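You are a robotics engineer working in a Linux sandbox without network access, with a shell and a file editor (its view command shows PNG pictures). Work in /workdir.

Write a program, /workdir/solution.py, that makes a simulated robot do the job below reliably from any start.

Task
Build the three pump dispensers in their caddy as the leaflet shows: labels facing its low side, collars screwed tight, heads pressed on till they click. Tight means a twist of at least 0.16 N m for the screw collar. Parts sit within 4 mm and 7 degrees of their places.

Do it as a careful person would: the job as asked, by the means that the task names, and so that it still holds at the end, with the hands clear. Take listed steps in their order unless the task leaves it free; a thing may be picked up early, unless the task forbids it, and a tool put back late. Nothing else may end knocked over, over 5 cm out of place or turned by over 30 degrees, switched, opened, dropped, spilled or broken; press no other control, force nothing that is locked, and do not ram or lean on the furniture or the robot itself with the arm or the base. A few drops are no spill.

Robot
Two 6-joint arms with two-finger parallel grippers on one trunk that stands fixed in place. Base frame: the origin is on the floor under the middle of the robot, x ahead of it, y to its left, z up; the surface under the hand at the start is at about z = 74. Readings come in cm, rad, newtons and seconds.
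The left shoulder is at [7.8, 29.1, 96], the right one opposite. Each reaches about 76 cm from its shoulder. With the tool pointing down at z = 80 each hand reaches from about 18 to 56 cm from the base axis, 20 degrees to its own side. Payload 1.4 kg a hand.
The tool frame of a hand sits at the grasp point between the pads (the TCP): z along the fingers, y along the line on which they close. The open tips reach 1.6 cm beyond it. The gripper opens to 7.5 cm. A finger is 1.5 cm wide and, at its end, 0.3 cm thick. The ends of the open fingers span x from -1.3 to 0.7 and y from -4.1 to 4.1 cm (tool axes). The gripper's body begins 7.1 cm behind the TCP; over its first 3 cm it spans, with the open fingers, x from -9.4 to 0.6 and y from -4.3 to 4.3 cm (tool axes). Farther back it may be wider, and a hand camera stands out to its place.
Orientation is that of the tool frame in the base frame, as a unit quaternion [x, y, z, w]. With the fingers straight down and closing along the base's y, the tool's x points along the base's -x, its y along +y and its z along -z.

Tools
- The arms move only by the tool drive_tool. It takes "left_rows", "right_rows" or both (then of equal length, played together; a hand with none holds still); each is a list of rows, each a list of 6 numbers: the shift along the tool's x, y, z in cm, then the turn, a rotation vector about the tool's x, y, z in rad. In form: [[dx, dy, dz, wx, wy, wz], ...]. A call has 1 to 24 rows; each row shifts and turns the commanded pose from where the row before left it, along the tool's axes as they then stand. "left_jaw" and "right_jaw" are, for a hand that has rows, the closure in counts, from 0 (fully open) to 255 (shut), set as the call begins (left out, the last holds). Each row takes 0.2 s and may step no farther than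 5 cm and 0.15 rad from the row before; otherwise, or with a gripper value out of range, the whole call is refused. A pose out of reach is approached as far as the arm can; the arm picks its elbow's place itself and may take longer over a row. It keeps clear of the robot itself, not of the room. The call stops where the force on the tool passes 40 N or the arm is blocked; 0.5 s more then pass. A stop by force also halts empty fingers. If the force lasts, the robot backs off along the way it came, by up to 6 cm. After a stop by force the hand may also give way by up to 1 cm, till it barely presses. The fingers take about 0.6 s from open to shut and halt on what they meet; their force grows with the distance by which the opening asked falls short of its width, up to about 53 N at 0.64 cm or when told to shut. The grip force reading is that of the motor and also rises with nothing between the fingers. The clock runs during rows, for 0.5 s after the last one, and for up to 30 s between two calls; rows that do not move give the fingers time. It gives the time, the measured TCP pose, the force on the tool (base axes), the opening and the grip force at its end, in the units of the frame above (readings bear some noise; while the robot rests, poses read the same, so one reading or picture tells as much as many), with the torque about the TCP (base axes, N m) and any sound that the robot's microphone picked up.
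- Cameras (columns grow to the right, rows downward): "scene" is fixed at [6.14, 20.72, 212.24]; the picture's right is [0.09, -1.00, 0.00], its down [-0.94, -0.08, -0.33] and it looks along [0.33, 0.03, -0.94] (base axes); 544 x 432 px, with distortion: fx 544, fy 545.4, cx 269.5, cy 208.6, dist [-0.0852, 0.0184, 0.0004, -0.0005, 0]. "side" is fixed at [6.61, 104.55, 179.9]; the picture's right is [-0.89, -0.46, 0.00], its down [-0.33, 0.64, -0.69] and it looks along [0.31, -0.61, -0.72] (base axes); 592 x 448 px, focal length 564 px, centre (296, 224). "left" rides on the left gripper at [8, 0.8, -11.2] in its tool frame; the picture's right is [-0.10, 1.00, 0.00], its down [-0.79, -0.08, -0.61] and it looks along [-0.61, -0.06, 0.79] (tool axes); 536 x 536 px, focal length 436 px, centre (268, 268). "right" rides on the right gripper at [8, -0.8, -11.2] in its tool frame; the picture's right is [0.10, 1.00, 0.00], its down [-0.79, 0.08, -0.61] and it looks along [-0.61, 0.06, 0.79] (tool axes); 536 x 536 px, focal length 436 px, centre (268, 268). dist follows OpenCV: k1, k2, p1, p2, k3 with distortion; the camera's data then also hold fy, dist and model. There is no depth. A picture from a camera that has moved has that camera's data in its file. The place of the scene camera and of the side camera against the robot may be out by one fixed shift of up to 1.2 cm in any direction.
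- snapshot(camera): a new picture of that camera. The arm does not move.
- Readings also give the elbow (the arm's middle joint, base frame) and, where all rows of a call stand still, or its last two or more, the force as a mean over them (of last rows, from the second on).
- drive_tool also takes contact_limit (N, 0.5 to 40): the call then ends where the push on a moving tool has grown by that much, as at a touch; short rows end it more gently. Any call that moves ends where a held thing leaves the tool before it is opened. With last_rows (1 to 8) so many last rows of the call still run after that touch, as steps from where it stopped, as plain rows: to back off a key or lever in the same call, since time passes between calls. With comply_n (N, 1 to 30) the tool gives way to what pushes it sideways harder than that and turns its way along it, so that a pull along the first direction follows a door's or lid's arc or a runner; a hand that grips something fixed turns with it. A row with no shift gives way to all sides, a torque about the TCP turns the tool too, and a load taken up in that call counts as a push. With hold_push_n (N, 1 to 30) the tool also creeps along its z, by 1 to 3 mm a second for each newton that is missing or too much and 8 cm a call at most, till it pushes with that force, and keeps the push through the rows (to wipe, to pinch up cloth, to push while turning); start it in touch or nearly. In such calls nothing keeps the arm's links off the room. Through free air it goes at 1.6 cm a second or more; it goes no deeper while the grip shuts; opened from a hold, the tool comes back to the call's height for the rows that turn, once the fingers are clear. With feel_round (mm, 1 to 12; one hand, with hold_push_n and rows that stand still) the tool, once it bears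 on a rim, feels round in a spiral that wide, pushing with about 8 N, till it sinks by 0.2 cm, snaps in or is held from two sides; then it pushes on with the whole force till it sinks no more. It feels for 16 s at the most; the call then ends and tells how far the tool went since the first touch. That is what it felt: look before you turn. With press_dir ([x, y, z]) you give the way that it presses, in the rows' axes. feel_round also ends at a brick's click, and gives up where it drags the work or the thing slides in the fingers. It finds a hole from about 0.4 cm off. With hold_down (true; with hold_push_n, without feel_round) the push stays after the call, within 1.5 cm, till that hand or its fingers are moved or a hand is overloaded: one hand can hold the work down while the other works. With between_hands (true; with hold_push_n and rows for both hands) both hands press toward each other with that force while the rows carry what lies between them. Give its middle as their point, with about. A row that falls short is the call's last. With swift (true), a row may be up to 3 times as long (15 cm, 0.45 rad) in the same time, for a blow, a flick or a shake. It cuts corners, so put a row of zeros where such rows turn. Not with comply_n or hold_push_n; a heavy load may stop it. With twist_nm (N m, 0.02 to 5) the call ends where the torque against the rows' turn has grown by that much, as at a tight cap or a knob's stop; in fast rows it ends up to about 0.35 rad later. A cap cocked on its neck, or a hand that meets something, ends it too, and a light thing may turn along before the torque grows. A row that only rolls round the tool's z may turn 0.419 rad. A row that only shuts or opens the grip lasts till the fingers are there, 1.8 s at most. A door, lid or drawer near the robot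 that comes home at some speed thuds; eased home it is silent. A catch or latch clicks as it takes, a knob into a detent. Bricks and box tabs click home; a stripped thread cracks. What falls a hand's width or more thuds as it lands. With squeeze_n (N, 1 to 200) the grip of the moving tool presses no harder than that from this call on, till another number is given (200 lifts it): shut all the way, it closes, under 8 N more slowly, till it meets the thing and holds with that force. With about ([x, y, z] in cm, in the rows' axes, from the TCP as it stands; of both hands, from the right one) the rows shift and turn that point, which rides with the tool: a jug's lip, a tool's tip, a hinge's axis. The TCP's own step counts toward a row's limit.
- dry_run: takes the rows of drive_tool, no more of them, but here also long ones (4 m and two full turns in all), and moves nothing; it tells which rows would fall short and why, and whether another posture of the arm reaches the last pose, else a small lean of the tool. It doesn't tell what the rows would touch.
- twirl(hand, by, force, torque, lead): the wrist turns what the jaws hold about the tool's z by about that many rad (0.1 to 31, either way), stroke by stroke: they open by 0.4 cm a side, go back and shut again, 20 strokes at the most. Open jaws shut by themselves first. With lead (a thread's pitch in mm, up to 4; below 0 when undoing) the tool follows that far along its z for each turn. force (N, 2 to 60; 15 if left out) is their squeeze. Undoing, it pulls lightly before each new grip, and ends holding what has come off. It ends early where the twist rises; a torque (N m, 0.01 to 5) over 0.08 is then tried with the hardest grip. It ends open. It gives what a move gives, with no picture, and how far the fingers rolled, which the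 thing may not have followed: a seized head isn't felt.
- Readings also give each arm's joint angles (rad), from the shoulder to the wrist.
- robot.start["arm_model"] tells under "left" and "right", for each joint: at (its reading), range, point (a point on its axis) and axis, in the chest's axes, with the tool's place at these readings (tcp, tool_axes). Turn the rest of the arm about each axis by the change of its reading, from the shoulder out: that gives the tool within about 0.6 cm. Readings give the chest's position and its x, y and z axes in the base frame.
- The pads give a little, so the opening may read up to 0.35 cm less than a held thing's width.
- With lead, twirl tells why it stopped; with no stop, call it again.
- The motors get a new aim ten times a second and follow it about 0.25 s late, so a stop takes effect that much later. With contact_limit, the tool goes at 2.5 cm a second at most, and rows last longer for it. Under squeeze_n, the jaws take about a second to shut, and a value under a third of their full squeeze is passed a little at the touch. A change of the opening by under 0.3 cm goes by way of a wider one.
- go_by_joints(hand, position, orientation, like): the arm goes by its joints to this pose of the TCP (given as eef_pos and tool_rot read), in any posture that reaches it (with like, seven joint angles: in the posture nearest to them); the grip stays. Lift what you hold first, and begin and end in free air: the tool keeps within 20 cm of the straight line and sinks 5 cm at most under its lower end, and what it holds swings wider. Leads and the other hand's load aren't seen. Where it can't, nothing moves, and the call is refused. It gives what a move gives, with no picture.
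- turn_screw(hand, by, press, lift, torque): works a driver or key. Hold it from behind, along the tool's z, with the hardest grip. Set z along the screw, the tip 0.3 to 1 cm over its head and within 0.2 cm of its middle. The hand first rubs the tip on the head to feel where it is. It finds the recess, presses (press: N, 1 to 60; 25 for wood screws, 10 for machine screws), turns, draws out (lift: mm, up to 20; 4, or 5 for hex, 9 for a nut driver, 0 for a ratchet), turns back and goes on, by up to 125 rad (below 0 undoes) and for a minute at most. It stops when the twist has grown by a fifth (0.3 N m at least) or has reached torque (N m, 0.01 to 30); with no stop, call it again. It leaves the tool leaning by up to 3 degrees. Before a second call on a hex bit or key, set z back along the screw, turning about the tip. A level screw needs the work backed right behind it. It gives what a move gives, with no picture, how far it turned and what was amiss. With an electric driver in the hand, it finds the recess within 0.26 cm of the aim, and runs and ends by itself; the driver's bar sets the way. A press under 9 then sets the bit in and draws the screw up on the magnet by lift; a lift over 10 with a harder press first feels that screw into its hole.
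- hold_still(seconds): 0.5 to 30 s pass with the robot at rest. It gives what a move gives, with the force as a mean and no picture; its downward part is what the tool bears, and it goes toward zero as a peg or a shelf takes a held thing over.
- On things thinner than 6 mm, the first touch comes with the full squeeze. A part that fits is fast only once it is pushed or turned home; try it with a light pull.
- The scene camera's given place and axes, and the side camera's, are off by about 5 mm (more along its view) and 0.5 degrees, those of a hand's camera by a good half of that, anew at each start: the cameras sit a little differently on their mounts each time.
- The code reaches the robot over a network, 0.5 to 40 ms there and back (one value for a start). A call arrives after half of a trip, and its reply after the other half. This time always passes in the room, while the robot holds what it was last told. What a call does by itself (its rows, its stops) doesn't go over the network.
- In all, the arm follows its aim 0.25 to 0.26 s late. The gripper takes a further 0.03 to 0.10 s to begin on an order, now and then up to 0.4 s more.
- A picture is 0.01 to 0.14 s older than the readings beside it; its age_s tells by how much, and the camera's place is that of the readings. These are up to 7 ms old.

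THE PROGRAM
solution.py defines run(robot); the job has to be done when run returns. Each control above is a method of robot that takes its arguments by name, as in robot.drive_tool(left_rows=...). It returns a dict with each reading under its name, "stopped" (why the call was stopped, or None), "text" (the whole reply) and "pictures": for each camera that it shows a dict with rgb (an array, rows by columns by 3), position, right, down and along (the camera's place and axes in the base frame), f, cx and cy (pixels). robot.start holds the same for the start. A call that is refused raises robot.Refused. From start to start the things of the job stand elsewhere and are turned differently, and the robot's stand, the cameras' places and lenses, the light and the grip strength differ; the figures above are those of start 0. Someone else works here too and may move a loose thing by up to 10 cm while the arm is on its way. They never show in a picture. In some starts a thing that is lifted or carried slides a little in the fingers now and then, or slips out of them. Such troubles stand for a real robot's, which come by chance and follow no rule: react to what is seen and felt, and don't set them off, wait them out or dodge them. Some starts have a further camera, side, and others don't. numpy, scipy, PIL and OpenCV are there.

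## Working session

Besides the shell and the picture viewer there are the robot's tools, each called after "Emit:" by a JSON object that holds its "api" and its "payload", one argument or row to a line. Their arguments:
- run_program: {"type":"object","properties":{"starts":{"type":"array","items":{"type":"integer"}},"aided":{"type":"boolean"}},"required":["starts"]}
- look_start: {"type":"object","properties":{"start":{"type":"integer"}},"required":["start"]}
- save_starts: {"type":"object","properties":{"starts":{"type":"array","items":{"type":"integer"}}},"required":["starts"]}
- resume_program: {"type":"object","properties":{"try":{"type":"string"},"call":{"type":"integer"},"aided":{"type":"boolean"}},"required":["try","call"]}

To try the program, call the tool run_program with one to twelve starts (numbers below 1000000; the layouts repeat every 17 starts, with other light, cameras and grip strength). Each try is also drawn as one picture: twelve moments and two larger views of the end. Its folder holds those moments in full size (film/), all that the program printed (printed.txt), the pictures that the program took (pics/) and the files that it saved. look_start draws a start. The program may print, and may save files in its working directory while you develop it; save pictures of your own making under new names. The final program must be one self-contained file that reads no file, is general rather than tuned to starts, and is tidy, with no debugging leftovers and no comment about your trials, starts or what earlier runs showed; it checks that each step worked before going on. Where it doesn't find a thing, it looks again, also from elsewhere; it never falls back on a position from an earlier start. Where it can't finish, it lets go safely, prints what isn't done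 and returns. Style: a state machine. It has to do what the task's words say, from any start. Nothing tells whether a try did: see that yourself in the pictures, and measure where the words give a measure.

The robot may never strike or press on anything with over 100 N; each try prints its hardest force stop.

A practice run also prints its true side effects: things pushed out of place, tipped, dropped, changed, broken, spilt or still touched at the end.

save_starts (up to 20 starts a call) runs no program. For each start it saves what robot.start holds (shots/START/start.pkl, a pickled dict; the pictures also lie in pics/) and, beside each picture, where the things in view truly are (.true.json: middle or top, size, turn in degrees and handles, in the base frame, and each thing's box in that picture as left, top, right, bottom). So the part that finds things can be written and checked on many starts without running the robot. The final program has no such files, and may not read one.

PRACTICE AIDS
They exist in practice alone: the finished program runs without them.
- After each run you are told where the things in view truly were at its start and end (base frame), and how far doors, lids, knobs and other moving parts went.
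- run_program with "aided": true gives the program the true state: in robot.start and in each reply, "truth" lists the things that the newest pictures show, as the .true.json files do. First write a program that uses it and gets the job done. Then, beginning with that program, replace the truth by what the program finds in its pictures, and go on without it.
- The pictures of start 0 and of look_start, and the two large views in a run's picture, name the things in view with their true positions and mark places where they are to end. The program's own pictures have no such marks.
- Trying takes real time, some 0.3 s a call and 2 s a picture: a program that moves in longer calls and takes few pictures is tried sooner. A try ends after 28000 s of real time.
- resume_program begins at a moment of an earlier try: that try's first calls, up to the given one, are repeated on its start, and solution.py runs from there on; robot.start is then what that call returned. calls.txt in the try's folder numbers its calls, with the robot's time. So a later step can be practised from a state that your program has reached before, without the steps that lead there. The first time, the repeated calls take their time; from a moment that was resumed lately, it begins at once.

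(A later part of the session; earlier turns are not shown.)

```bash
cd /workdir; cat src/p5_world.py | head -330
```

```text
# ------------------------------------------------------------------------------------- world

KINDS = ('green', 'blue', 'seal', 'caddy', 'brown', 'rack', 'collar', 'head', 'pump', 'leaflet')
ON_TABLE = spread(1., .01, .001, .2)
FALLEN, PROPPED = spread(1., .05, .04, .2), spread(1., 1., .15, .2)
IN_HAND = np.array([.08, .02, .08, .006, .008, .02])
SURE = 4.


def best_first(offers):
    return sorted(offers, key=lambda offer: -offer[0])


def distance_to(things, points):
    """Distance from points to the nearest of some things."""
    return np.min([np.full(len(points), 99.)] + [piece.distance(apply(inverse(thing.T), points))
                   for thing in things for piece in thing.shape.blocks], 0)


class Sighting:
    """The part of a thing's outline that a picture should show."""

    def __init__(self, thing, points, normals, share):
        self.thing, self.points, self.normals, self.share = thing, points, normals, share


class Scenery:
    """Bodies and arms as they stand before one camera, to tell what hides what."""

    def __init__(self, view, bodies, arms, x):
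        self.view = view
        self.pieces = [(body, piece, T) for body in bodies for T in [body.at(x)]
                       for piece in body.shape.pieces]
        self.middles = np.array([apply(T, piece.middle) for _, piece, T in self.pieces]) - view.p
        self.radii = np.array([piece.radius for _, piece, _ in self.pieces]) + .12
        self.balls = np.reshape([arm.balls[0] for arm in arms], (-1, 3)) - view.p
        self.ball_radii = np.ravel([arm.balls[1] for arm in arms])

    def mask(self, border):
        """Pixels that show the bodies, the arms or the picture's rim."""
        view = self.view
        mask = np.ones(view.size[::-1], np.float32)
        mask[1:-1, 1:-1] = 0
        for _, piece, T in self.pieces:
            corners = apply(T, piece.points)
            if view.depth(corners).min() > .5:
                pixels = np.clip(view.project(corners), -9999, 9999).astype(np.int32)
                cv2.fillConvexPoly(mask, cv2.convexHull(pixels), 1)
        for centre, radius in zip(self.balls + view.p, self.ball_radii):
            if view.depth(centre) > radius:
                pixel = tuple(int(v) for v in view.project(centre))
                cv2.circle(mask, pixel, int(radius * view.scale(centre)), 1, -1)
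        return cv2.dilate(mask, np.ones((2 * border + 1,) * 2))

    def hides(self, points, colour, owner=None):
        """Which points lie out of view, behind another body or before one of their own colour."""
        rays = points - self.view.p
        lengths = (rays * rays).sum(1)[:, None]
        along = np.clip(rays @ self.balls.T / lengths, 0, 1)
        miss = (self.balls ** 2).sum(1) - 2 * along * (rays @ self.balls.T) + along ** 2 * lengths
        bad = (miss < self.ball_radii ** 2).any(1) | ~self.view.inside(self.view.project(points))
        miss = (self.middles ** 2).sum(1) - np.maximum(rays @ self.middles.T, 0) ** 2 / lengths
        for k in np.flatnonzero((miss < self.radii ** 2).any(0)):
            body, piece, T = self.pieces[k]
            if body is not owner:
                entry = piece.hit((self.view.p - T[:3, 3]) @ T[:3, :3], rays @ T[:3, :3], .12)
                bad |= entry < (np.inf if body.shape.colour == colour else 1)
        return bad


class Study:
    """Fits the outlines of all known things to one picture."""

    def __init__(self, world, name, picture):
        self.world, self.picture, self.camera = world, picture, world.cameras[name]
        self.x, self.P = world.belief.x, world.belief.P
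        self.qualities, self.firmness, self.shares = {}, {}, {}
        self.photo = Photo(picture['rgb'], self.table_colour(name), name in SIDES)

    @property
    def view(self):
        return View(self.picture, self.camera.at(self.x))

    @property
    def bodies(self):
        return self.world.bodies(self.camera)

    @property
    def clear(self):
        return [thing for thing, quality in self.qualities.items() if quality > .45]

    @property
    def missing(self):
        return [thing for thing, share in self.shares.items()
                if share > .6 and self.qualities.get(thing, 0) < .35]

    def scenery(self, bodies):
        arms = [tool for tool in self.world.tools.values() if tool is not self.camera.parent]
        return Scenery(self.view, bodies, arms, self.x)

    def table_colour(self, name):
        """The commonest colour where the picture should show the table round the parts."""
        view = self.view
        columns, rows = grid(np.arange(4, view.size[0], 10), np.arange(4, view.size[1], 10))
        spots = view.on_level(np.c_[columns, rows], TABLE)
        anchors = [t.p for t in self.world.things if t.located and t.root() is t]
        near = norm(spots[:, None] - np.array(anchors or [(42, 5, TABLE), (42, 40, TABLE)]), axis=2)
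        use = (near.min(1) < 20) & (self.scenery(self.bodies).mask(3)[rows, columns] == 0)
        if use.sum() > 40 or name not in self.world.table_colours:
            pixels = self.picture['rgb'][rows, columns]
            self.world.table_colours[name] = commonest_colour(pixels[use] if use.any() else pixels)
        return self.world.table_colours[name]

    def sight(self, things):
        view, scenery, sightings = self.view, self.scenery(self.bodies), []
        for thing in things:
            T = thing.at(self.x)
            middle = apply(T, thing.shape.middle)
            scale = view.scale(middle)
            if view.depth(middle) < 3 or not view.inside(view.project(middle),
                                                         -1.5 * thing.shape.radius * scale):
                continue
            points, normals = outline(thing.shape, T, view, np.clip(.12 * scale, 1., 3.))
            shown = ~scenery.hides(apply(T, points), thing.shape.colour, thing)
            if thing.kind == 'finger':
                shown &= points[:, 2] > -4.5
            if shown.sum() >= min(40, max(12, .35 * len(shown))):
                share = max(shown.mean(), shown.sum() / 100 * (thing.kind == 'pump'))
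                sightings.append(Sighting(thing, points[shown], normals[shown], share))
        return sightings

    def measure(self, sighting):
        """View, Jacobian, points in the base frame and slopes of a sighting at the present state."""
        (T, J), (eye, J_eye) = sighting.thing.frame(self.x), self.camera.frame(self.x)
        view, points = View(self.picture, eye), apply(T, sighting.points)
        return view, J - J_eye, points, view.slopes(points, sighting.normals)

    def roughly(self, sighting, blocked):
        """Searches for an outline as far off as it may be, and moves the state toward it."""
        thing = sighting.thing
        view, J, points, _ = self.measure(sighting)
        middle = points.mean(0)
        rows = view.slopes(np.array([middle, middle]), np.eye(2))
        slack = 1.5 + .15 * view.scale(middle)
        doubt = rows @ J @ self.P @ J.T @ rows.T + slack ** 2 * np.eye(2)
        window = min(3.5 * math.sqrt(np.linalg.eigvalsh(doubt)[1]), 90)
        shifts, scores = self.photo.search(thing.shape.colour, view.project(points), sighting.normals,
                                           window, 0 * blocked if thing.kind == 'finger' else blocked)
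        odds = np.einsum('ij,jk,ik->i', shifts, np.linalg.inv(doubt), shifts)
        best = (scores - .008 * odds).argmax()
        if scores[best] < .25:
            return False
        strengths, ways = np.linalg.eigh(sighting.normals.T @ sighting.normals / len(points))
        weights = np.minimum(4 * strengths, 1) ** 2 / (slack + window / 14) ** 2
        evidence = Evidence([(J, ways.T @ rows, ways.T @ shifts[best], weights)])
        self.x, self.P = evidence.fuse(self.x, self.P, self.x)
        return True

    def finely(self, sightings, reaches):
        """One round of the fit to the edges, from the state that was known before the picture."""
        groups, scales = [], []
        for sighting, reach in zip(sightings, reaches):
            view, J, points, rows = self.measure(sighting)
            errors, clear = self.photo.edges(sighting.thing.shape.colour, view.project(points),
                                             sighting.normals, reach)
            noise = math.hypot(.4, .03 * view.scale(points.mean(0)))
            agreeing = (clear > .3) & (abs(errors) < 2 * noise)
            chance = .2 * (sighting.thing.shape.colour in self.photo.glossy)
            self.qualities[sighting.thing] = (agreeing.mean() - chance) / (1 - chance)
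            across = (sighting.normals @ np.linalg.eigh(sighting.normals.T @ sighting.normals)[1]) ** 2
            self.firmness[sighting.thing] = (agreeing @ across / across.sum(0)).min()
            groups.append((J, rows, errors, clear * min(1., 30 / len(points)) / noise ** 2))
            scales.append(max(.6 * reach, 2 * noise))
        around = self.x
        for narrowing in (1., .7, .5):
            weighed = []
            for (J, rows, errors, weights), scale in zip(groups, scales):
                left = (errors - rows @ (J @ (self.x - around))) / (narrowing * scale)
                weighed.append((J, rows, errors, weights / (1 + left ** 2) ** 2))
            belief = self.world.belief
            self.x, self.P = Evidence(weighed, BLEED).fuse(belief.x, belief.P, around)

    def match(self):
        """Fits all that the picture should show."""
        belief, tool = self.world.belief, self.camera.parent
        self.x, self.P, self.qualities, self.firmness = belief.x, belief.P, {}, {}
        hand = [tool.palm, *tool.fingers.values()] if tool else []
        things = [t for t in self.world.things if t.located and t.kind != 'leaflet']
        if tool and tool.opening > 1.5 and not any(t.parent is tool for t in things):
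            things = hand[1:] + things
        blocked = self.scenery(hand or [self.world.trunk]).mask(3)
        expected = self.sight(things)
        self.shares = {s.thing: s.share for s in expected}
        found = [s.thing for s in expected if self.roughly(s, blocked)]
        for _ in range(3):
            sightings = self.sight(found)
            if not sightings:
                break
            reaches = []
            for sighting in sightings:
                _, J, _, rows = self.measure(sighting)
                doubt = np.einsum('ij,jk,ik->i', rows, J @ self.P @ J.T, rows).max()
                reaches.append(np.clip(2 * math.sqrt(doubt), 4, 12))
            while max(reaches) > 4:
                self.finely(sightings, reaches)
                reaches = np.maximum(.6 * np.array(reaches), 4)
            self.finely(sightings, reaches)
            sightings = self.sight(found) or sightings
            self.qualities = {}
            for _ in range(2):
                self.finely(sightings, [2.5] * len(sightings))
            found = [s.thing for s in sightings if self.qualities[s.thing] > .35]
            if len(found) == len(sightings):
                return
        if not found:
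            self.x, self.P, self.qualities = belief.x, belief.P, {}

    def reconsider(self, part):
        """Takes a part to have slid in the fingers, or in its place, if it then fits better."""
        belief, faint = self.world.belief, part.shape.colour == 'white'
        for slide, swing in ((1.5, 0), (1, 1), (3, 3)):
            firm = self.firmness.get(part, 0)
            if firm > (.65 if faint else .8):
                return
            if swing and part.kind in SMALL and self.qualities.get(part, 0) > .55:
                return
            before = belief.P.copy(), self.x, self.P, self.qualities, self.firmness
            part.unsettle(slide, swing)
            self.match()
            if self.firmness.get(part, 0) < max(firm + (.2 if faint else .15), .5):
                belief.P, self.x, self.P, self.qualities, self.firmness = before
            elif swing:
                return
            else:
                belief.x, belief.P = self.x, self.P

    # ---- what the outline alone doesn't tell

    def label_vote(self, bottle):
        """Above 0 if the faces that should bear labels are light in the middle, and no others."""
        view, scenery, vote = self.view, self.scenery(self.bodies), 0.
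        x, z = grid(np.linspace(-1.1, 1.1, 5), (3.3, 4.7, 5.4, 6.1, 6.9, 7.6, 8.8))
        for face in range(4):
            T = bottle.at(self.x) @ standing((0, 0, 0), face * math.pi / 2)
            points = apply(T, np.c_[x, 0 * x - 2.55, z])
            ray = points.mean(0) - view.p
            facing = T[:3, 1] @ ray / norm(ray)
            if facing > .2 and not scenery.hides(points, None, bottle).any():
                light = sample(self.photo.light, view.project(points)).reshape(5, -1).mean(0)
                contrast = math.log(light[1:-1].mean() / light[[0, -1]].mean())
                weight = min(facing * view.scale(points.mean(0)) / 3, 1.5)
                vote += (-1) ** face * weight * np.clip((contrast - .3) / .2, -1, 1)
        return vote

    def end_vote(self, collar):
        """Above 0 if the end in sight is as it should be: a broad ring on top, else a thin rim."""
        view, T = self.view, collar.at(self.x)
        ray = view.p - apply(T, collar.shape.middle)
        facing = T[:3, 2] @ ray / norm(ray)
        z = collar.shape.height * (facing > 0)
        rings = np.array([apply(T, ring(z, radius)) for radius in (.6, 1.04, 1.38)])
        shown = ~self.scenery(self.bodies).hides(rings[2], None, collar)
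        if shown.mean() < .5:
            return 0.
        light = np.log(sample(self.photo.light, view.project(rings)) + .02)
        hole, rim = np.median(abs(np.diff(light[:, shown], axis=0)), axis=1)
        weight = ramp(abs(facing) * view.scale(T[:3, 3]), 5, 12)
        return np.sign(facing) * weight * np.clip(math.log((hole + .03) / (rim + .03)) - .6, -1, 1)

    def attitude_vote(self, part):
        """Above 0 if a part fits better as it rests than in any other way. Gives that way too."""
        T, scenery = part.at(self.x), self.scenery([b for b in self.bodies if b is not part])
        pixel, rivals = self.view.project(apply(T, part.shape.middle)), [(0., None)]
        for quality, other in self.fits(part.kind, pixel, scenery, scenery.mask(1)):
            _, across, along = np.diag(T.T @ other)[:3]
            if (abs(along) if part.kind == 'collar' else along) < .97 or (
                    part.kind == 'head' and across < 0 and abs(T[2, 2]) < .9):
                rivals.append((quality, other))
        quality, rival = best_first(rivals)[0]
        return (self.settle(part.shape, T, scenery, not part.shape.rests(T))[0] - quality) / .15, rival

    def fills(self, thing):
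        """Whether a thing's colour shows all over its place, be its outline clear or not."""
        piece = thing.shape.pieces[0]
        points = apply(thing.at(self.x), piece.middle + .7 * (piece.points - piece.middle))
        shown = ~self.scenery(self.bodies).hides(points, None, thing)
        colours = sample(self.photo.map(thing.shape.colour), self.view.project(points))
        return colours.ravel() @ shown > .9 * shown.sum()

    def side_vote(self, caddy):
        """Above 0 if the caddy fits better as it is than turned round."""
        scenery = self.scenery([b for b in self.bodies if b is not caddy])
        kept, turned = (self.settle(caddy.shape, caddy.at(self.x) @ standing((0, 0, 0), yaw), scenery)[0]
                        for yaw in (0, math.pi))
        return (kept - turned) / .15 if min(kept, turned) > .1 else 0.

    def nozzle_scores(self, head, yaws):
        """How well a dark bar with two sharp edges shows at each turn, and if it should show."""
        view, T = self.view, head.at(self.x)
        bars = np.linspace((0, -1.8, 1.66), (0, -4, 1.6), 10) @ np.swapaxes(turn(2, yaws), 1, 2)
        eye, points = apply(inverse(T), view.p), bars.reshape(-1, 3)
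        shown = ~self.scenery(self.bodies).hides(apply(T, points), 'dark', head)
        for piece in head.shape.pieces[:2]:
            shown &= np.isinf(piece.hit(eye, points - eye, .15))
        shown, pixels = shown.reshape(len(yaws), -1), view.project(apply(T, bars))
        across = (pixels[:, -1:] - pixels[:, :1])[..., ::-1] * (1, -1)
        across /= norm(across, axis=2, keepdims=True) + 1e-9
        widths = np.linspace(.3, .51, 4)[:, None, None, None] * view.scale(T[:3, 3])
        outer, inner = (sample(self.photo.light, [pixels + side * (widths + step) * across
                                                  for side in (1, -1)]) + .05 for step in (1.5, -1.5))
        bar = ramp((outer / inner).max(1).min(0), 1.1, 1.5) * sample(self.photo.map('dark'), pixels)
        return (shown * bar).sum(1) / np.maximum(shown.sum(1), 4), shown.sum(1) > 5

    def find_nozzle(self, head):
        """Turns a head the way in which its nozzle shows. Tells if it did."""
        yaws = wrap(np.radians(np.arange(0, 360, 2)))
        scores, shown = self.nozzle_scores(head, yaws)
        if scores.max() < .55:
            head.votes = float(self.qualities.get(head, 0) > .8) if shown[0] else head.votes
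            return False
        best = yaws[(scores - .02 * abs(yaws)).argmax()]
        peak = np.maximum(scores - .6 * scores.max(), 0) * (abs(wrap(yaws - best)) < .3)
        yaw, head.votes = best + peak @ wrap(yaws - best) / peak.sum(), 1.
        if abs(yaw) > .06:
            head.spin(yaw, .1)
        return abs(yaw) > .06

    def fit(self):
        """Matches the outlines, and once more if a close view shows a head turned otherwise."""
        self.match()
```

```bash
cd /workdir; sed -n '331,615p' src/p5_world.py
```

```text
        heads = [t for t in self.shares if t.kind == 'head' and not isinstance(t.root(), Tool)]
        if self.camera.parent and any([self.find_nozzle(head) for head in heads]):
            self.match()

    # ---- things that aren't where they were, or were never seen

    def settle(self, shape, T, scenery, propped=False):
        """Fits a shape that rests on the table, or on anything if propped. Gives quality and pose."""
        view, quality = self.view, 0.
        scale, free = view.scale(T[:3, 3]), np.array([1, 1, propped, propped, propped, 1])
        for reach in np.maximum(np.array([1, .8, .6, .3] * propped + [.5, .2, 0]) * scale, 2):
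            points, normals = outline(shape, T, view, np.clip(.15 * scale, 1., 4.))
            points, middle = apply(T, points), apply(T, shape.middle)
            shown = ~scenery.hides(points, shape.colour)
            if shown.sum() < max(12, .45 * len(shown)):
                return 0., T
            points, normals, share = points[shown], normals[shown], shown.mean()
            pixels = view.project(points)
            errors, clear = self.photo.edges(shape.colour, pixels, normals, reach)
            rows = view.slopes(points, normals) @ twist_rows(EYE, middle) * free
            weights = clear / (1 + (errors / (.6 * reach)) ** 2) ** 2
            damping = np.diag([1, 1, 1, 20, 20, 20]) * (1 + propped * scale)
            step = np.linalg.solve((rows.T * weights) @ rows + damping, rows.T @ (weights * errors))
            T = pose(rotation(step[3:]), middle + step[:3]) @ shift(-middle) @ T
            noise = math.hypot(.4, .03 * scale)
            agreeing = clear * np.exp(-((errors - rows @ step) / (2 * noise)) ** 2)
            ground = sample(self.photo.map('table'), pixels + normals * (2.5 + .4 * scale)).mean()
            quality = agreeing.mean() * ramp(ground + .2 * propped, .05, .25) * ramp(share, 0, .7)
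        return quality - .04 * (T[2, 2] < .9) - .08 * propped, T

    def guesses(self, shape, fall, pixel, blocked, lift=0.):
        """Scores and poses of the likeliest ways for a shape in one attitude to cover a patch."""
        view, found = self.view, []
        centre = view.on_level(pixel, apply(shape.resting(UP, 0, fall), shape.middle)[2] + lift)
        if not 15 < norm(centre[:2]) < 115:
            return []
        window = (.5 + .35 * shape.radius) * view.scale(centre)
        period = shape.period if abs(fall[2, 2]) > .99 else 2 * math.pi
        for yaw in np.arange(0, period or .1, math.pi / 12):
            T = shift(lift * UP) @ shape.resting(centre, yaw, fall)
            points, normals = outline(shape, T, view, 1 + window / 14)
            if len(points):
                shifts, scores = self.photo.search(shape.colour, view.project(apply(T, points)),
                                                   normals, window, blocked)
                moved = view.on_level(pixel + shifts[scores.argmax()], centre[2]) - centre
                found.append((scores.max(), shift(moved) @ T))
        return [guess for guess in best_first(found)[:2] if guess[0] > .25]

    def propped_fits(self, kind, falls, pixel, scenery, blocked):
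        """Qualities and poses of a part that leans or lies on another thing."""
        shape, world = SHAPES[kind], self.world
        props = [t for t in world.things if t.located and t.kind not in (kind, 'leaflet')
                 and (t.fitted or t.kind not in SMALL) and not isinstance(t.parent, Tool)]
        if distance_to(props, self.view.on_level(pixel, TABLE + 4)[None]) > shape.radius + 2:
            return []
        starts = best_first(guess for fall in falls + shape.props for lift in (.5, 4)
                            for guess in self.guesses(shape, fall, pixel, blocked, lift))
        fits = [self.settle(shape, T, scenery, True) for _, T in starts[:6]]
        return [(quality, T) for quality, T in fits for points in [apply(T, shape.points)]
                if points[:, 2].min() > TABLE - 1.5 and distance_to(props, points).min() < 3]

    def fits(self, kind, pixel, scenery, blocked):
        """Qualities and poses of the ways in which a thing may explain a patch of its colour."""
        shape, tumbled = SHAPES[kind], kind in self.world.tumbled and bool(SHAPES[kind].falls)
        falls = [EYE] * (kind != 'pump') + shape.falls * tumbled
        starts = [T for fall in falls for _, T in self.guesses(shape, fall, pixel, blocked)]
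        starts += [T @ AMBIGUITIES[kind] for T in starts[:1] if kind == 'caddy']
        fits = [self.settle(shape, T, scenery) for T in starts]
        if tumbled and self.camera.parent and all(quality < .75 for quality, _ in fits):
            fits += self.propped_fits(kind, falls, pixel, scenery, blocked)
        return fits

    def overrules(self, thing, T, quality):
        """Whether a pose that was found anew replaces the one that a thing had."""
        if not thing.located:
            return True
        before = self.qualities.get(thing, 0)
        if thing.confirmed and not self.camera.parent:
            return norm(thing.middle - apply(T, thing.shape.middle)) > 2 and before < .5
        return quality > before + .05 and (
            before < .5 or thing.kind == 'head' and gap(thing.T, T)[1] > .4)

    def patches(self, shape, blocked):
        """Middles of the patches of a shape's colour that are about its size, the largest first."""
        view = self.view
        mask = ((self.photo.map(shape.colour) > .5) & (blocked == 0)).astype(np.uint8)
        mask = cv2.morphologyEx(mask, cv2.MORPH_CLOSE, np.ones((3, 3)))
        _, _, stats, pixels = cv2.connectedComponentsWithStats(mask)
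        for area, pixel in best_first(zip(stats[1:, 4], pixels[1:]))[:16]:
            scale = view.scale(view.on_level(pixel, TABLE + max(shape.middle[2], 1)))
            if shape.radius * scale > 3.5 and .15 < area / scale ** 2 / shape.area < 5:
                yield tuple(pixel)

    def discover(self):
        """Looks for parts that the fit doesn't explain. Tells if it placed any.

        Parts may touch each other, so what is left of a patch is looked at again.
        """
        world, changed = self.world, False
        kept = {t for t in self.bodies if t.root() is not t or t.kind in ('leaflet', 'trunk')
                or self.qualities.get(t, 0) > .8}
        for kinds in (('green',), ('blue',), ('caddy',), ('rack',), ('brown',), ('seal',),
                      ('collar', 'head'), ('pump',)):
            tried, count = set(), 0
            while count < len(kept) and any(t not in kept for t in world.things if t.kind in kinds):
                scenery = self.scenery([b for b in self.bodies if b in kept
                                        or b.kind not in kinds and self.qualities.get(b, 0) > .5])
                blocked, count = scenery.mask(1), len(kept)
                for pixel in [p for p in self.patches(SHAPES[kinds[0]], blocked) if p not in tried]:
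                    tried.add(pixel)
                    fits = best_first((*fit, kind) for kind in kinds
                                      for fit in self.fits(kind, np.array(pixel), scenery, blocked))
                    quality, T, kind = fits[0] if fits else (0, None, None)
                    thing = quality > .5 and world.owner(kind, T, kept, self.qualities)
                    if thing and self.overrules(thing, T, quality):
                        world.stand(thing, T)
                        self.x[thing.cells], self.qualities[thing], changed = 0, quality, True
                    if thing:
                        kept.add(thing)
        return changed

    def find_leaflet(self):
        """The leaflet is the board of paper whose lower edges border on the table."""
        view, table = self.view, self.photo.map('table')
        rise = np.array([0, .507, .862])
        marks = [((x, 0, 0), rise, (0, -1.5, 0)) for x in np.linspace(-20, 20, 14)]
        marks += [(side * 21.2 * EYE[0] + up * rise, -side * EYE[0], 1.8 * side * EYE[0])
                  for side in (1, -1) for up in (1, 3, 5, 7, 9, 11, 13)]
        edge, inward, outward = (np.array(column, float) for column in zip(*marks))
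        paper = cv2.dilate(cv2.blur(self.photo.map('paper'), (3, 3)), np.ones((3, 3)))
        x, y = grid(np.arange(0, 100.), np.arange(-60, 100.))
        spots = np.c_[x, y, 0 * x + TABLE][np.hypot(x, y) > 50]
        pixels = view.project(spots)[None]
        rim = np.prod([sample(cv2.blur(m, (9, 9)), pixels)[0] for m in (paper, table)], 0)
        spots, best = spots[(rim > .1) & view.inside(pixels[0])], (0, None)
        for yaw in np.radians(np.arange(-170, -9, 3)) if len(spots) else ():
            inner, outer = (view.project(spots[:, None] + points @ turn(2, yaw).T)
                            for points in (edge + inward, edge + outward))
            found = sample(paper, inner) * sample(table, outer) * view.inside(outer)
            scores = found[:, :14].mean(1) * found[:, 14:].mean(1)
            if scores.max() > best[0]:
                best = scores.max(), standing(spots[scores.argmax()], yaw)
        return best


class World:
    """All that is known of the room."""

    def __init__(self, robot):
        self.robot, self.belief = robot, Belief()
        self.tools = {side: Tool(self.belief, side) for side in SIDES}
        self.things = [Thing(self.belief, kind) for kind in KINDS
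                       for _ in range(3 if kind in ('seal', 'pump', 'collar', 'head') else 1)]
        self.trunk = Thing(self.belief, 'trunk', TRUNK)
        self.trunk.located = True
        self.cameras, self.table_colours, self.leaflet_score = {}, {}, .25
        self.tumbled, self.footprints, self.let_go = set(), [], None
        for name, picture in robot.start['pictures'].items():
            axes = np.array([picture['right'], picture['down'], picture['along']], float).T
            left, _, right = np.linalg.svd(axes)
            T, parent = pose(left @ right, picture['position']), self.tools.get(name)
            if parent:
                T = inverse(read_pose(robot.start, name)) @ T
            deviations = [.35, .2, .4, .006, .006, .006] if parent else [.9] * 3 + [.01] * 3
            self.cameras[name] = Node(self.belief, parent, T, np.array(deviations))

    def all(self, kind):
        return [t for t in self.things if t.kind == kind]

    def one(self, kind):
        return self.all(kind)[0]

    def bodies(self, camera):
        """All that may hide something from this camera."""
        hands = [b for tool in self.tools.values() for b in (tool.palm, *tool.fingers.values())]
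        lenses = [tool.lens for tool in self.tools.values() if tool is not camera.parent]
        return [t for t in self.things if t.located] + hands + lenses + [self.trunk]

    def owner(self, kind, T, taken, qualities):
        """Which thing of this kind most likely is the one seen at T."""
        def rank(thing):
            if not thing.located:
                return 20
            away = norm(thing.middle - apply(T, thing.shape.middle))
            if away > 2.5 and qualities.get(thing, 0) > .5:
                return math.inf
            return away if away < 2.5 or thing.doubted else 20 + away if away < 13 else math.inf
        free = [t for t in self.all(kind) if t not in taken and rank(t) < math.inf]
        return min(free, key=rank, default=None)

    def question(self, thing):
        """Forgets how a thing faces and, if it may have tumbled, how it rests."""
        upright = thing.kind not in self.tumbled
        thing.votes = SURE * (upright and thing.kind == 'collar')
        thing.poise = float(upright or not thing.shape.falls)

    def stand(self, thing, T):
        """Takes a thing to rest on the table at T, in place of whatever was thought there."""
        middle = apply(T, thing.shape.middle)
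        for other in self.things:
            if other.located and other.root() is other and norm(other.middle - middle) < 1.8:
                other.located = False
        if not any(other.located and other.parent is thing for other in self.things):
            self.question(thing)
        elif gap(thing.T, T)[1] > math.pi / 2:
            T = T @ standing((0, 0, 0), math.pi)
        flat = ON_TABLE if abs(T[2, 2]) > .99 else FALLEN
        thing.put(None, T, flat if thing.shape.rests(T) else PROPPED)
        thing.confirmed, thing.viewpoints = False, thing.viewpoints[-2:]
        if thing.kind == 'rack':
            for pump, x in zip(self.all('pump'), RACK_HOLES):
                if not pump.located and 'pump' not in self.tumbled:
                    pump.put(thing, shift((x, 0, RACK_TOP)), spread(.08, .02, .008, 0))

    def take(self, part, tool, grip):
        """The pads centre a part and set its axis square to the line on which they close."""
        held = inverse(tool.T) @ part.T
        axis, middle = held[:3, 2], apply(held, apply(grip, PAD))
        squared = pose(rotation(np.cross(axis, axis * (1, 0, 1))), middle * (1, 0, 1))
        part.put(tool, squared @ shift(-middle) @ held, IN_HAND)

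    def lose(self, thing):
        """Gives up a thing's place. From now on its kind may lie on the table in any way."""
        thing.attach(None, np.zeros(6))
        thing.located = thing.fitted = False
        self.tumbled.add(thing.kind)

    def look(self, name, picture=None, seek=False):
        """Takes a picture and learns from it. Gives the study that was made of it.

        It seeks things anew if told to, or if a hand's camera misses one that it should show.
        """
        picture = picture or self.robot.snapshot(camera=name)['pictures'][name]
        study = Study(self, name, picture)
        study.fit()
        for thing in study.shares:
            if thing.kind != 'finger' and (isinstance(thing.parent, Tool) or thing is self.let_go):
                study.reconsider(thing)
        if name not in SIDES and self.leaflet_score < .5:
            score, T = study.find_leaflet()
            if score > self.leaflet_score:
                self.leaflet_score = score
                self.one('leaflet').put(None, T, np.zeros(6))
        if (seek or any(t.root() is t for t in study.missing)) and study.discover():
            study.fit()
        self.belief.x, self.belief.P = study.x, study.P
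        for thing in study.missing:
            thing.doubted |= name in SIDES or thing.root() is thing
        for thing in study.clear:
            thing.doubted = False
            if name in SIDES:
                self.confirm(thing, study)
        return study

    def confirm(self, thing, study):
        """Notes what a close view tells beyond a thing's pose."""
        if thing.root() is thing and not thing.confirmed and thing.kind != 'leaflet':
            self.footprints += list(apply(thing.T, thing.shape.points[::5])[:, :2])
        thing.confirmed = True
        if thing.poise < 1 and not thing.parent:
            vote, rival = study.attitude_vote(thing)
            poise = thing.poise + min(vote + .25, 1 if thing.shape.rests(thing.T) else .5)
            if poise < 0 and rival is not None:
                self.stand(thing, rival)
                thing.poise, thing.doubted = -poise, True
                return
            thing.poise = poise
        if thing.kind in AMBIGUITIES and thing.votes < SURE:
            vote = {'caddy': study.side_vote, 'collar': study.end_vote}.get(thing.kind, study.label_vote)
            thing.votes += vote(thing)
            if thing.votes < 0:
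                thing.anchor, thing.votes = thing.anchor @ AMBIGUITIES[thing.kind], -thing.votes
                if isinstance(thing.parent, Tool):
                    raise Setback('the %s in the hand faces another way' % thing.kind)


def read_pose(reply, side):
    R = Rotation.from_quat(reply[side + '_tool_rot']).as_matrix()
    return pose(R, reply[side + '_eef_pos'])


def read_joints(reply, side):
    return np.delete(np.array(reply[side + '_joint angles'], float), 2)
```

```bash
cd /workdir; cat src/p4_belief.py
```

```text
# ------------------------------------------------------------------------------------ belief

# The turns that leave an outline nearly as it is.
AMBIGUITIES = {'caddy': pose(turn(2, math.pi)), 'collar': pose(turn(0, math.pi), 2.2 * UP),
               **{colour: pose(turn(2, math.pi / 2)) for colour in COLOURS}}


def spread(level, height, lean, yaw):
    return np.array([level, level, height, lean, lean, yaw])


class Belief:
    """Mean and covariance of all that is uncertain."""

    def __init__(self):
        self.x, self.P = np.zeros(0), np.zeros((0, 0))

    def allot(self, deviations, means=0.):
        cells = slice(len(self.x), len(self.x) + len(deviations))
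        self.x, self.P = np.pad(self.x, (0, len(deviations))), np.pad(self.P, (0, len(deviations)))
        self.fade(cells, 0., deviations)
        self.x[cells] = means
        return cells

    def fade(self, cells, kept, deviations):
        """Keeps a share of what is known of these cells and adds new doubt."""
        self.x[cells] *= kept
        self.P[cells] *= kept
        self.P[:, cells] *= kept
        self.P[cells, cells] += np.diag(np.square(deviations))


class Evidence:
    """Errors measured along rows of twists, each group with the Jacobian of its twist.

    The errors of a group may share a bias of the given deviation.
    """

    def __init__(self, groups, bias=0.):
        self.J = np.vstack([J for J, _, _, _ in groups])
        self.M = np.zeros((len(self.J),) * 2)
        self.b = np.zeros(len(self.J))
        for k, (_, rows, errors, weights) in enumerate(groups):
            at = slice(6 * k, 6 * k + 6)
            shared = bias ** 2 / (1 + bias ** 2 * weights.sum()) * (weights @ rows)
            gain = (rows - shared).T * weights
            self.M[at, at], self.b[at] = gain @ rows, gain @ errors

    def fuse(self, mean, P, around):
        """Kalman update of mean and P by evidence that was gathered at the state around."""
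        PJ = P @ self.J.T
        gain = np.linalg.solve(np.eye(len(self.b)) + self.J @ PJ @ self.M, PJ.T).T
        P = P - gain @ self.M @ PJ.T
        return mean + gain @ (self.b + self.M @ self.J @ (around - mean)), (P + P.T) / 2


def twist_rows(axes, origin):
    """Twists about the base's origin of shifts along, and turns about, axes at an origin."""
    rows = np.zeros((6, 6))
    rows[:3, :3], rows[:3, 3:], rows[3:, 3:] = axes, cross_matrix(origin) @ axes, axes
    return rows


class Node:
    """A frame with an uncertain pose on a parent frame, or on the base."""

    def __init__(self, belief, parent=None, T=np.eye(4), deviations=np.zeros(6)):
        self.belief, self.cells = belief, belief.allot(deviations)
        self.parent, self.anchor = parent, T

    def put(self, parent, T, deviations):
        self.parent, self.anchor = parent, T
        self.belief.fade(self.cells, 0., deviations)

    def loosen(self, deviations):
        self.belief.fade(self.cells, 1., deviations)

    def local(self, x=None):
        error = (self.belief.x if x is None else x)[self.cells]
        return pose(rotation(error[3:]) @ self.anchor[:3, :3], self.anchor[:3, 3] + error[:3])

    def frame(self, x):
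        """Pose in the base frame, and the Jacobian of its twist."""
        above, J = self.parent.frame(x) if self.parent else (np.eye(4), np.zeros((6, len(x))))
        T, J = above @ self.local(x), J.copy()
        J[:, self.cells] = twist_rows(above[:3, :3], T[:3, 3])
        return T, J

    def at(self, x):
        return self.parent.at(x) @ self.local(x) if self.parent else self.local(x)

    @property
    def T(self):
        return self.at(self.belief.x)

    @property
    def p(self):
        return self.T[:3, 3]

    def root(self):
        return self.parent.root() if self.parent else self


class Thing(Node):
    """Something that can be seen, hide other things and be in the way.

    It is confirmed once a hand's camera has seen it, and doubted while it isn't where it should
    be. votes counts the evidence that its labels, its low side, its open end or its nozzle face
    as thought, and poise the evidence that it rests on the table in the way that is thought.
    """

    def __init__(self, belief, kind, shape=None):
        super().__init__(belief)
        self.kind, self.shape = kind, shape or SHAPES[kind]
        self.located = self.confirmed = self.doubted = self.fitted = False
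        self.votes, self.poise, self.viewpoints, self.failures, self.errands = 0., 1., [], 0, 0

    @property
    def middle(self):
        return apply(self.T, self.shape.middle)

    @property
    def ambiguous(self):
        return (self.poise < 1 and not self.parent
                or self.votes < 1 and self.kind in (*AMBIGUITIES, 'head'))

    def put(self, parent, T, deviations):
        super().put(parent, T, deviations)
        self.located, self.doubted = True, False

    def unsettle(self, slide, swing):
        """Doubts its pose: it may be cocked in its place, or have sunk or swung in the fingers."""
        if not isinstance(self.parent, Tool):
            lean = .07 * swing / math.sqrt(self.shape.radius)
            return self.loosen(spread(.1 * slide, .2 * slide, lean, .03 * swing))
        down, lever = self.parent.T[2, :3] * (1, 0, 1) * slide, self.local()[:3, 3] - PAD
        ways = [(*.25 * down, 0, 0, 0), (*.07 * np.cross(EYE[1], down), 0, 0, 0)]
        ways += [(*np.cross(spin, lever), *spin) for spin in swing * EYE[:2] * [[.025], [.06]]]
        self.belief.P[self.cells, self.cells] += np.transpose(ways) @ np.array(ways)

    def spin(self, angle, doubt=0.):
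        """Turns it about its own axis."""
        self.anchor = self.anchor @ standing((0, 0, 0), angle)
        way = np.r_[0, 0, 0, doubt * self.anchor[:3, 2]]
        self.belief.P[self.cells, self.cells] += np.outer(way, way)

    def attach(self, parent, deviations):
        """Changes the parent and leaves the thing where it is."""
        self.put(parent, inverse(parent.T) @ self.T if parent else self.T, deviations)


class Tool:
    """The true pose of a hand: its joints' readings and a learnt model of their errors."""

    MIDDLE = np.array([.5, .3, 1.5, 1.1, 1.57, 0])
    DRIFT = np.array([1.5, 1.5, 1.5, 2., 2., 2.5]) * 1e-3
    # Means and deviations in mrad: offset, gain, bow, sag, backlash and wind-up of each joint.
    MEANS = np.array([[0] * 6, [0] * 6, [0] * 6, [0, .8, 1.1, 8, 20, 0], [0, 0, 0, 1.8, .6, 0],
                      [-2.5, -.7, -.2, -1, -1.8, -1.8]])
    DEVIATIONS = np.array([[12, 12, 12, 40, 40, 50], [7] * 6, [7] * 6, [0, 2, 3, 8, 8, 8],
                           [0, 0, 1, 1.5, 1.5, 1.5], [1] * 6])

    def __init__(self, belief, side):
        self.belief, self.side, self.sign = belief, side, SIDES[side]
        self.cells = belief.allot(self.DEVIATIONS.ravel() * 1e-3, self.MEANS.ravel() * 1e-3)
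        self.drift = belief.allot(self.DRIFT)
        self.base = Node(belief, None, pose(turn(1, -.012), base_of(self.sign)),
                         np.array([.7, .5, .5, .008, .01, .008]))
        self.fingers = {side: Thing(belief, 'finger', FINGERS[side]) for side in FINGERS}
        self.palm, self.lens = Thing(belief, 'palm', PALM), Thing(belief, 'lens', LENS)
        for body in (self.palm, self.lens):
            body.put(self, np.eye(4), np.zeros(6))
        self.q = self.opening = self.terms = self.cache = self.balls = None

    def update(self, q, lag, opening):
        if self.q is not None:
            kept = math.exp(-norm(q - self.q) / .8)
            self.belief.fade(self.drift, kept, self.DRIFT * math.sqrt(1 - kept ** 2))
        self.q, self.opening, self.cache = q, opening, None
        strain = lag - np.clip(lag, -1.3 * FRICTION, 1.3 * FRICTION)
        load = weight_torques(self.sign, q) - STIFFNESS * strain
        self.terms = np.array([np.ones(6), np.sin(q - self.MIDDLE), 1 - np.cos(q - self.MIDDLE),
                               load, np.tanh(load / [1, .1, .1, .05, .03, .01]),
                               np.tanh(lag / .006)])
        self.balls = self.arm_balls(q)
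        for side, finger in self.fingers.items():
            finger.put(self, shift((0, side * opening / 2, 0)), np.array([0, .008, 0, 0, 0, 0]))

    def errors(self, x):
        """The joints' errors at this posture, and what carries the ideal arm onto the true one."""
        offsets = (x[self.cells].reshape(6, 6) * self.terms).sum(0) + x[self.drift]
        return offsets, self.base.local(x) @ shift(-base_of(self.sign))

    def frame(self, x):
        key = x[self.cells.start:self.base.cells.stop].tobytes()
        if self.cache is None or self.cache[0] != key:
            offsets, carry = self.errors(x)
            R, p = links(self.sign, self.q + offsets)
            axes = joint_axes(self.sign, R) @ carry[:3, :3].T
            twists = np.c_[np.cross(apply(carry, p[:6]), axes), axes].T
            J = self.base.frame(x)[1]
            J[:, self.drift] = twists
            J[:, self.cells] = np.hstack([twists * term for term in self.terms])
            self.cache = key, carry @ pose(R[5], p[6]), J
        return self.cache[1:]

    def at(self, x):
        return self.frame(x)[0]

    @property
    def T(self):
        return self.at(self.belief.x)

    def root(self):
        return self

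    def twists(self, point):
        """Shift of a point on the hand, and its turn, for each joint: 6 by 6."""
        J = self.frame(self.belief.x)[1][:, self.drift]
        return np.vstack([J[:3] - cross_matrix(point) @ J[3:], J[3:]])

    def doubt(self):
        """How far the TCP may be from where it is thought to be."""
        T, J = self.frame(self.belief.x)
        J = J[:3] - cross_matrix(T[:3, 3]) @ J[3:]
        return math.sqrt(np.trace(J @ self.belief.P @ J.T) / 3)

    def pose_at(self, q):
        offsets, carry = self.errors(self.belief.x)
        return carry @ forward(self.sign, q + offsets)

    def joints_for(self, T, excess=0.):
        offsets, carry = self.errors(self.belief.x)
        return backward(self.sign, inverse(carry) @ T, excess) - offsets

    def arm_balls(self, q):
        """Centres (..., n, 3) and radii of balls that cover the arm up to the wrist."""
        offsets, carry = self.errors(self.belief.x)
        R, p = links(self.sign, q + offsets)
        knee = p[2] + R[2] @ np.array([-ELBOW_OFFSET, 0, 0])
        balls = [(p[1] + share * (p[2] - p[1]), 4.2) for share in (0, .25, .5, .75)]
        balls += [(p[2], 5.), (knee + 1.5 * R[2][..., 2], 4.8)]
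        balls += [(knee + share * (p[3] - knee), 3.4) for share in (.3, .5, .7, .85)]
        balls += [(p[3], 4.), (p[4], 3.3), (p[4] - 3 * R[5][..., 2], 3.3)]
        balls += [(p[4] + R[3] @ [-6., 0, 0], 4.2), (p[4] + R[3] @ [-4., 0, -4], 3.)]
        centres = np.stack([centre for centre, _ in balls], -2)
        return apply(carry, centres), np.array([radius for _, radius in balls])
```

```bash
cd /workdir; for b in 017 020 021 023; do echo "# $b $(ls -d runs/${b}_* | wc -l) runs"; grep -h "PRINT" runs/${b}_*/log.txt | sed -E 's/^\[[0-9]+ [0-9]+s\] PRINT //; s/ of the (green|brown|blue) bottle//; s/(green|brown|blue)/B/g; s/(left|right) hand/hand/' | cut -c1-70 | sort | uniq -c | sort -rn | head -24; done
```

```text
# 017 12 runs
     28 head: no hand can take it
     15 head: found no free way for the right arm
     12 B bottle: no hand can take it
      7 B bottle: the fingers did not close on the head
      4 collar: the collar is no longer where it was
      4 B bottle: found no free way for the left arm
      4 All three dispensers are built.
      3 pump: it missed its way in
      3 pump: found nothing to go on with
      3 collar: a pose is out of reach of the right arm
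      2 Not done: head.
      2 B bottle: a pose is out of reach of the left arm
      1 seal: the seal slipped out of the hand
      1 seal: got no clear view of the seal
      1 seal: found nothing to go on with
      1 pump: the right arm is held back
      1 pump: the pump slipped out of the hand
      1 head: the head is no longer where it was
      1 collar: it caught on the rim
      1 Not done: seal, pump of the B bottle, collar of the B bottle, head of 
      1 Not done: pump, collar of the B bottle, head of the B bottle.
      1 Not done: head, head of the B bottle.
      1 Not done: collar, head of the B bottle.
      1 Not done: B bottle, seal, seal of the B bottle, seal of the B bottle, 
# 020 8 runs
      8 Not done: B bottle, B bottle, B bottle, seal, seal of the B bottle, se
      6 B bottle: got no clear view of the seal
      6 B bottle: found no place to put the pump down
      5 B bottle: a pose is out of reach of the left arm
      2 B bottle: the seal is no longer where it was
      1 B bottle: got no clear view of the head
# 021 12 runs
     13 collar: it caught on the rim
     13 B bottle: no hand can take it
     11 pump: no hand can take it
      9 All three dispensers are built.
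      5 collar: the collar is no longer where it was
      2 pump: the pump is no longer where it was
      2 collar: a pose is out of reach of the left arm
      1 seal: it caught on the rim
      1 pump: the pump slipped out of the hand
      1 head: the head slipped out of the hand
      1 collar: the left arm is held back
      1 collar: the collar slipped out of the hand
      1 collar: it missed its way in
      1 Not done: pump, collar of the B bottle, collar of the B bottle, collar
      1 Not done: collar, head of the B bottle, head of the B bottle, head of 
      1 Not done: B bottle, seal, seal of the B bottle, seal of the B bottle, 
      1 B bottle: the pump slipped out of the hand
      1 B bottle: the left arm fell short of its aim
      1 B bottle: the fingers did not close on the B
      1 B bottle: the B slipped out of the hand
      1 B bottle: got no clear view of the head
# 023 6 runs
     19 B bottle: no hand can take it
      8 seal: the seal slipped out of the hand
      8 pump: got no clear view of the pump
      5 B bottle: the B slipped out of the hand
      3 pump: the pump slipped out of the hand
      3 head: the head slipped out of the hand
      3 collar: the collar slipped out of the hand
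      3 B bottle: found no B
      2 B bottle: the head slipped out of the hand
      2 All three dispensers are built.
      1 pump: the pump does not sit in its place
      1 pump: it missed its way in
      1 head: the B does not sit in its place
      1 head: got no clear view of the head
      1 collar: no hand can take it
      1 collar: it caught on the rim
      1 Not done: pump, pump of the B bottle, collar of the B bottle, collar o
      1 Not done: head, head of the B bottle.
      1 Not done: B bottle, seal, seal of the B bottle, seal of the B bottle, 
      1 Not done: B bottle, B bottle, seal, seal of the B bottle, seal of the 
      1 B bottle: the pump slipped out of the hand
      1 B bottle: the collar slipped out of the hand
```

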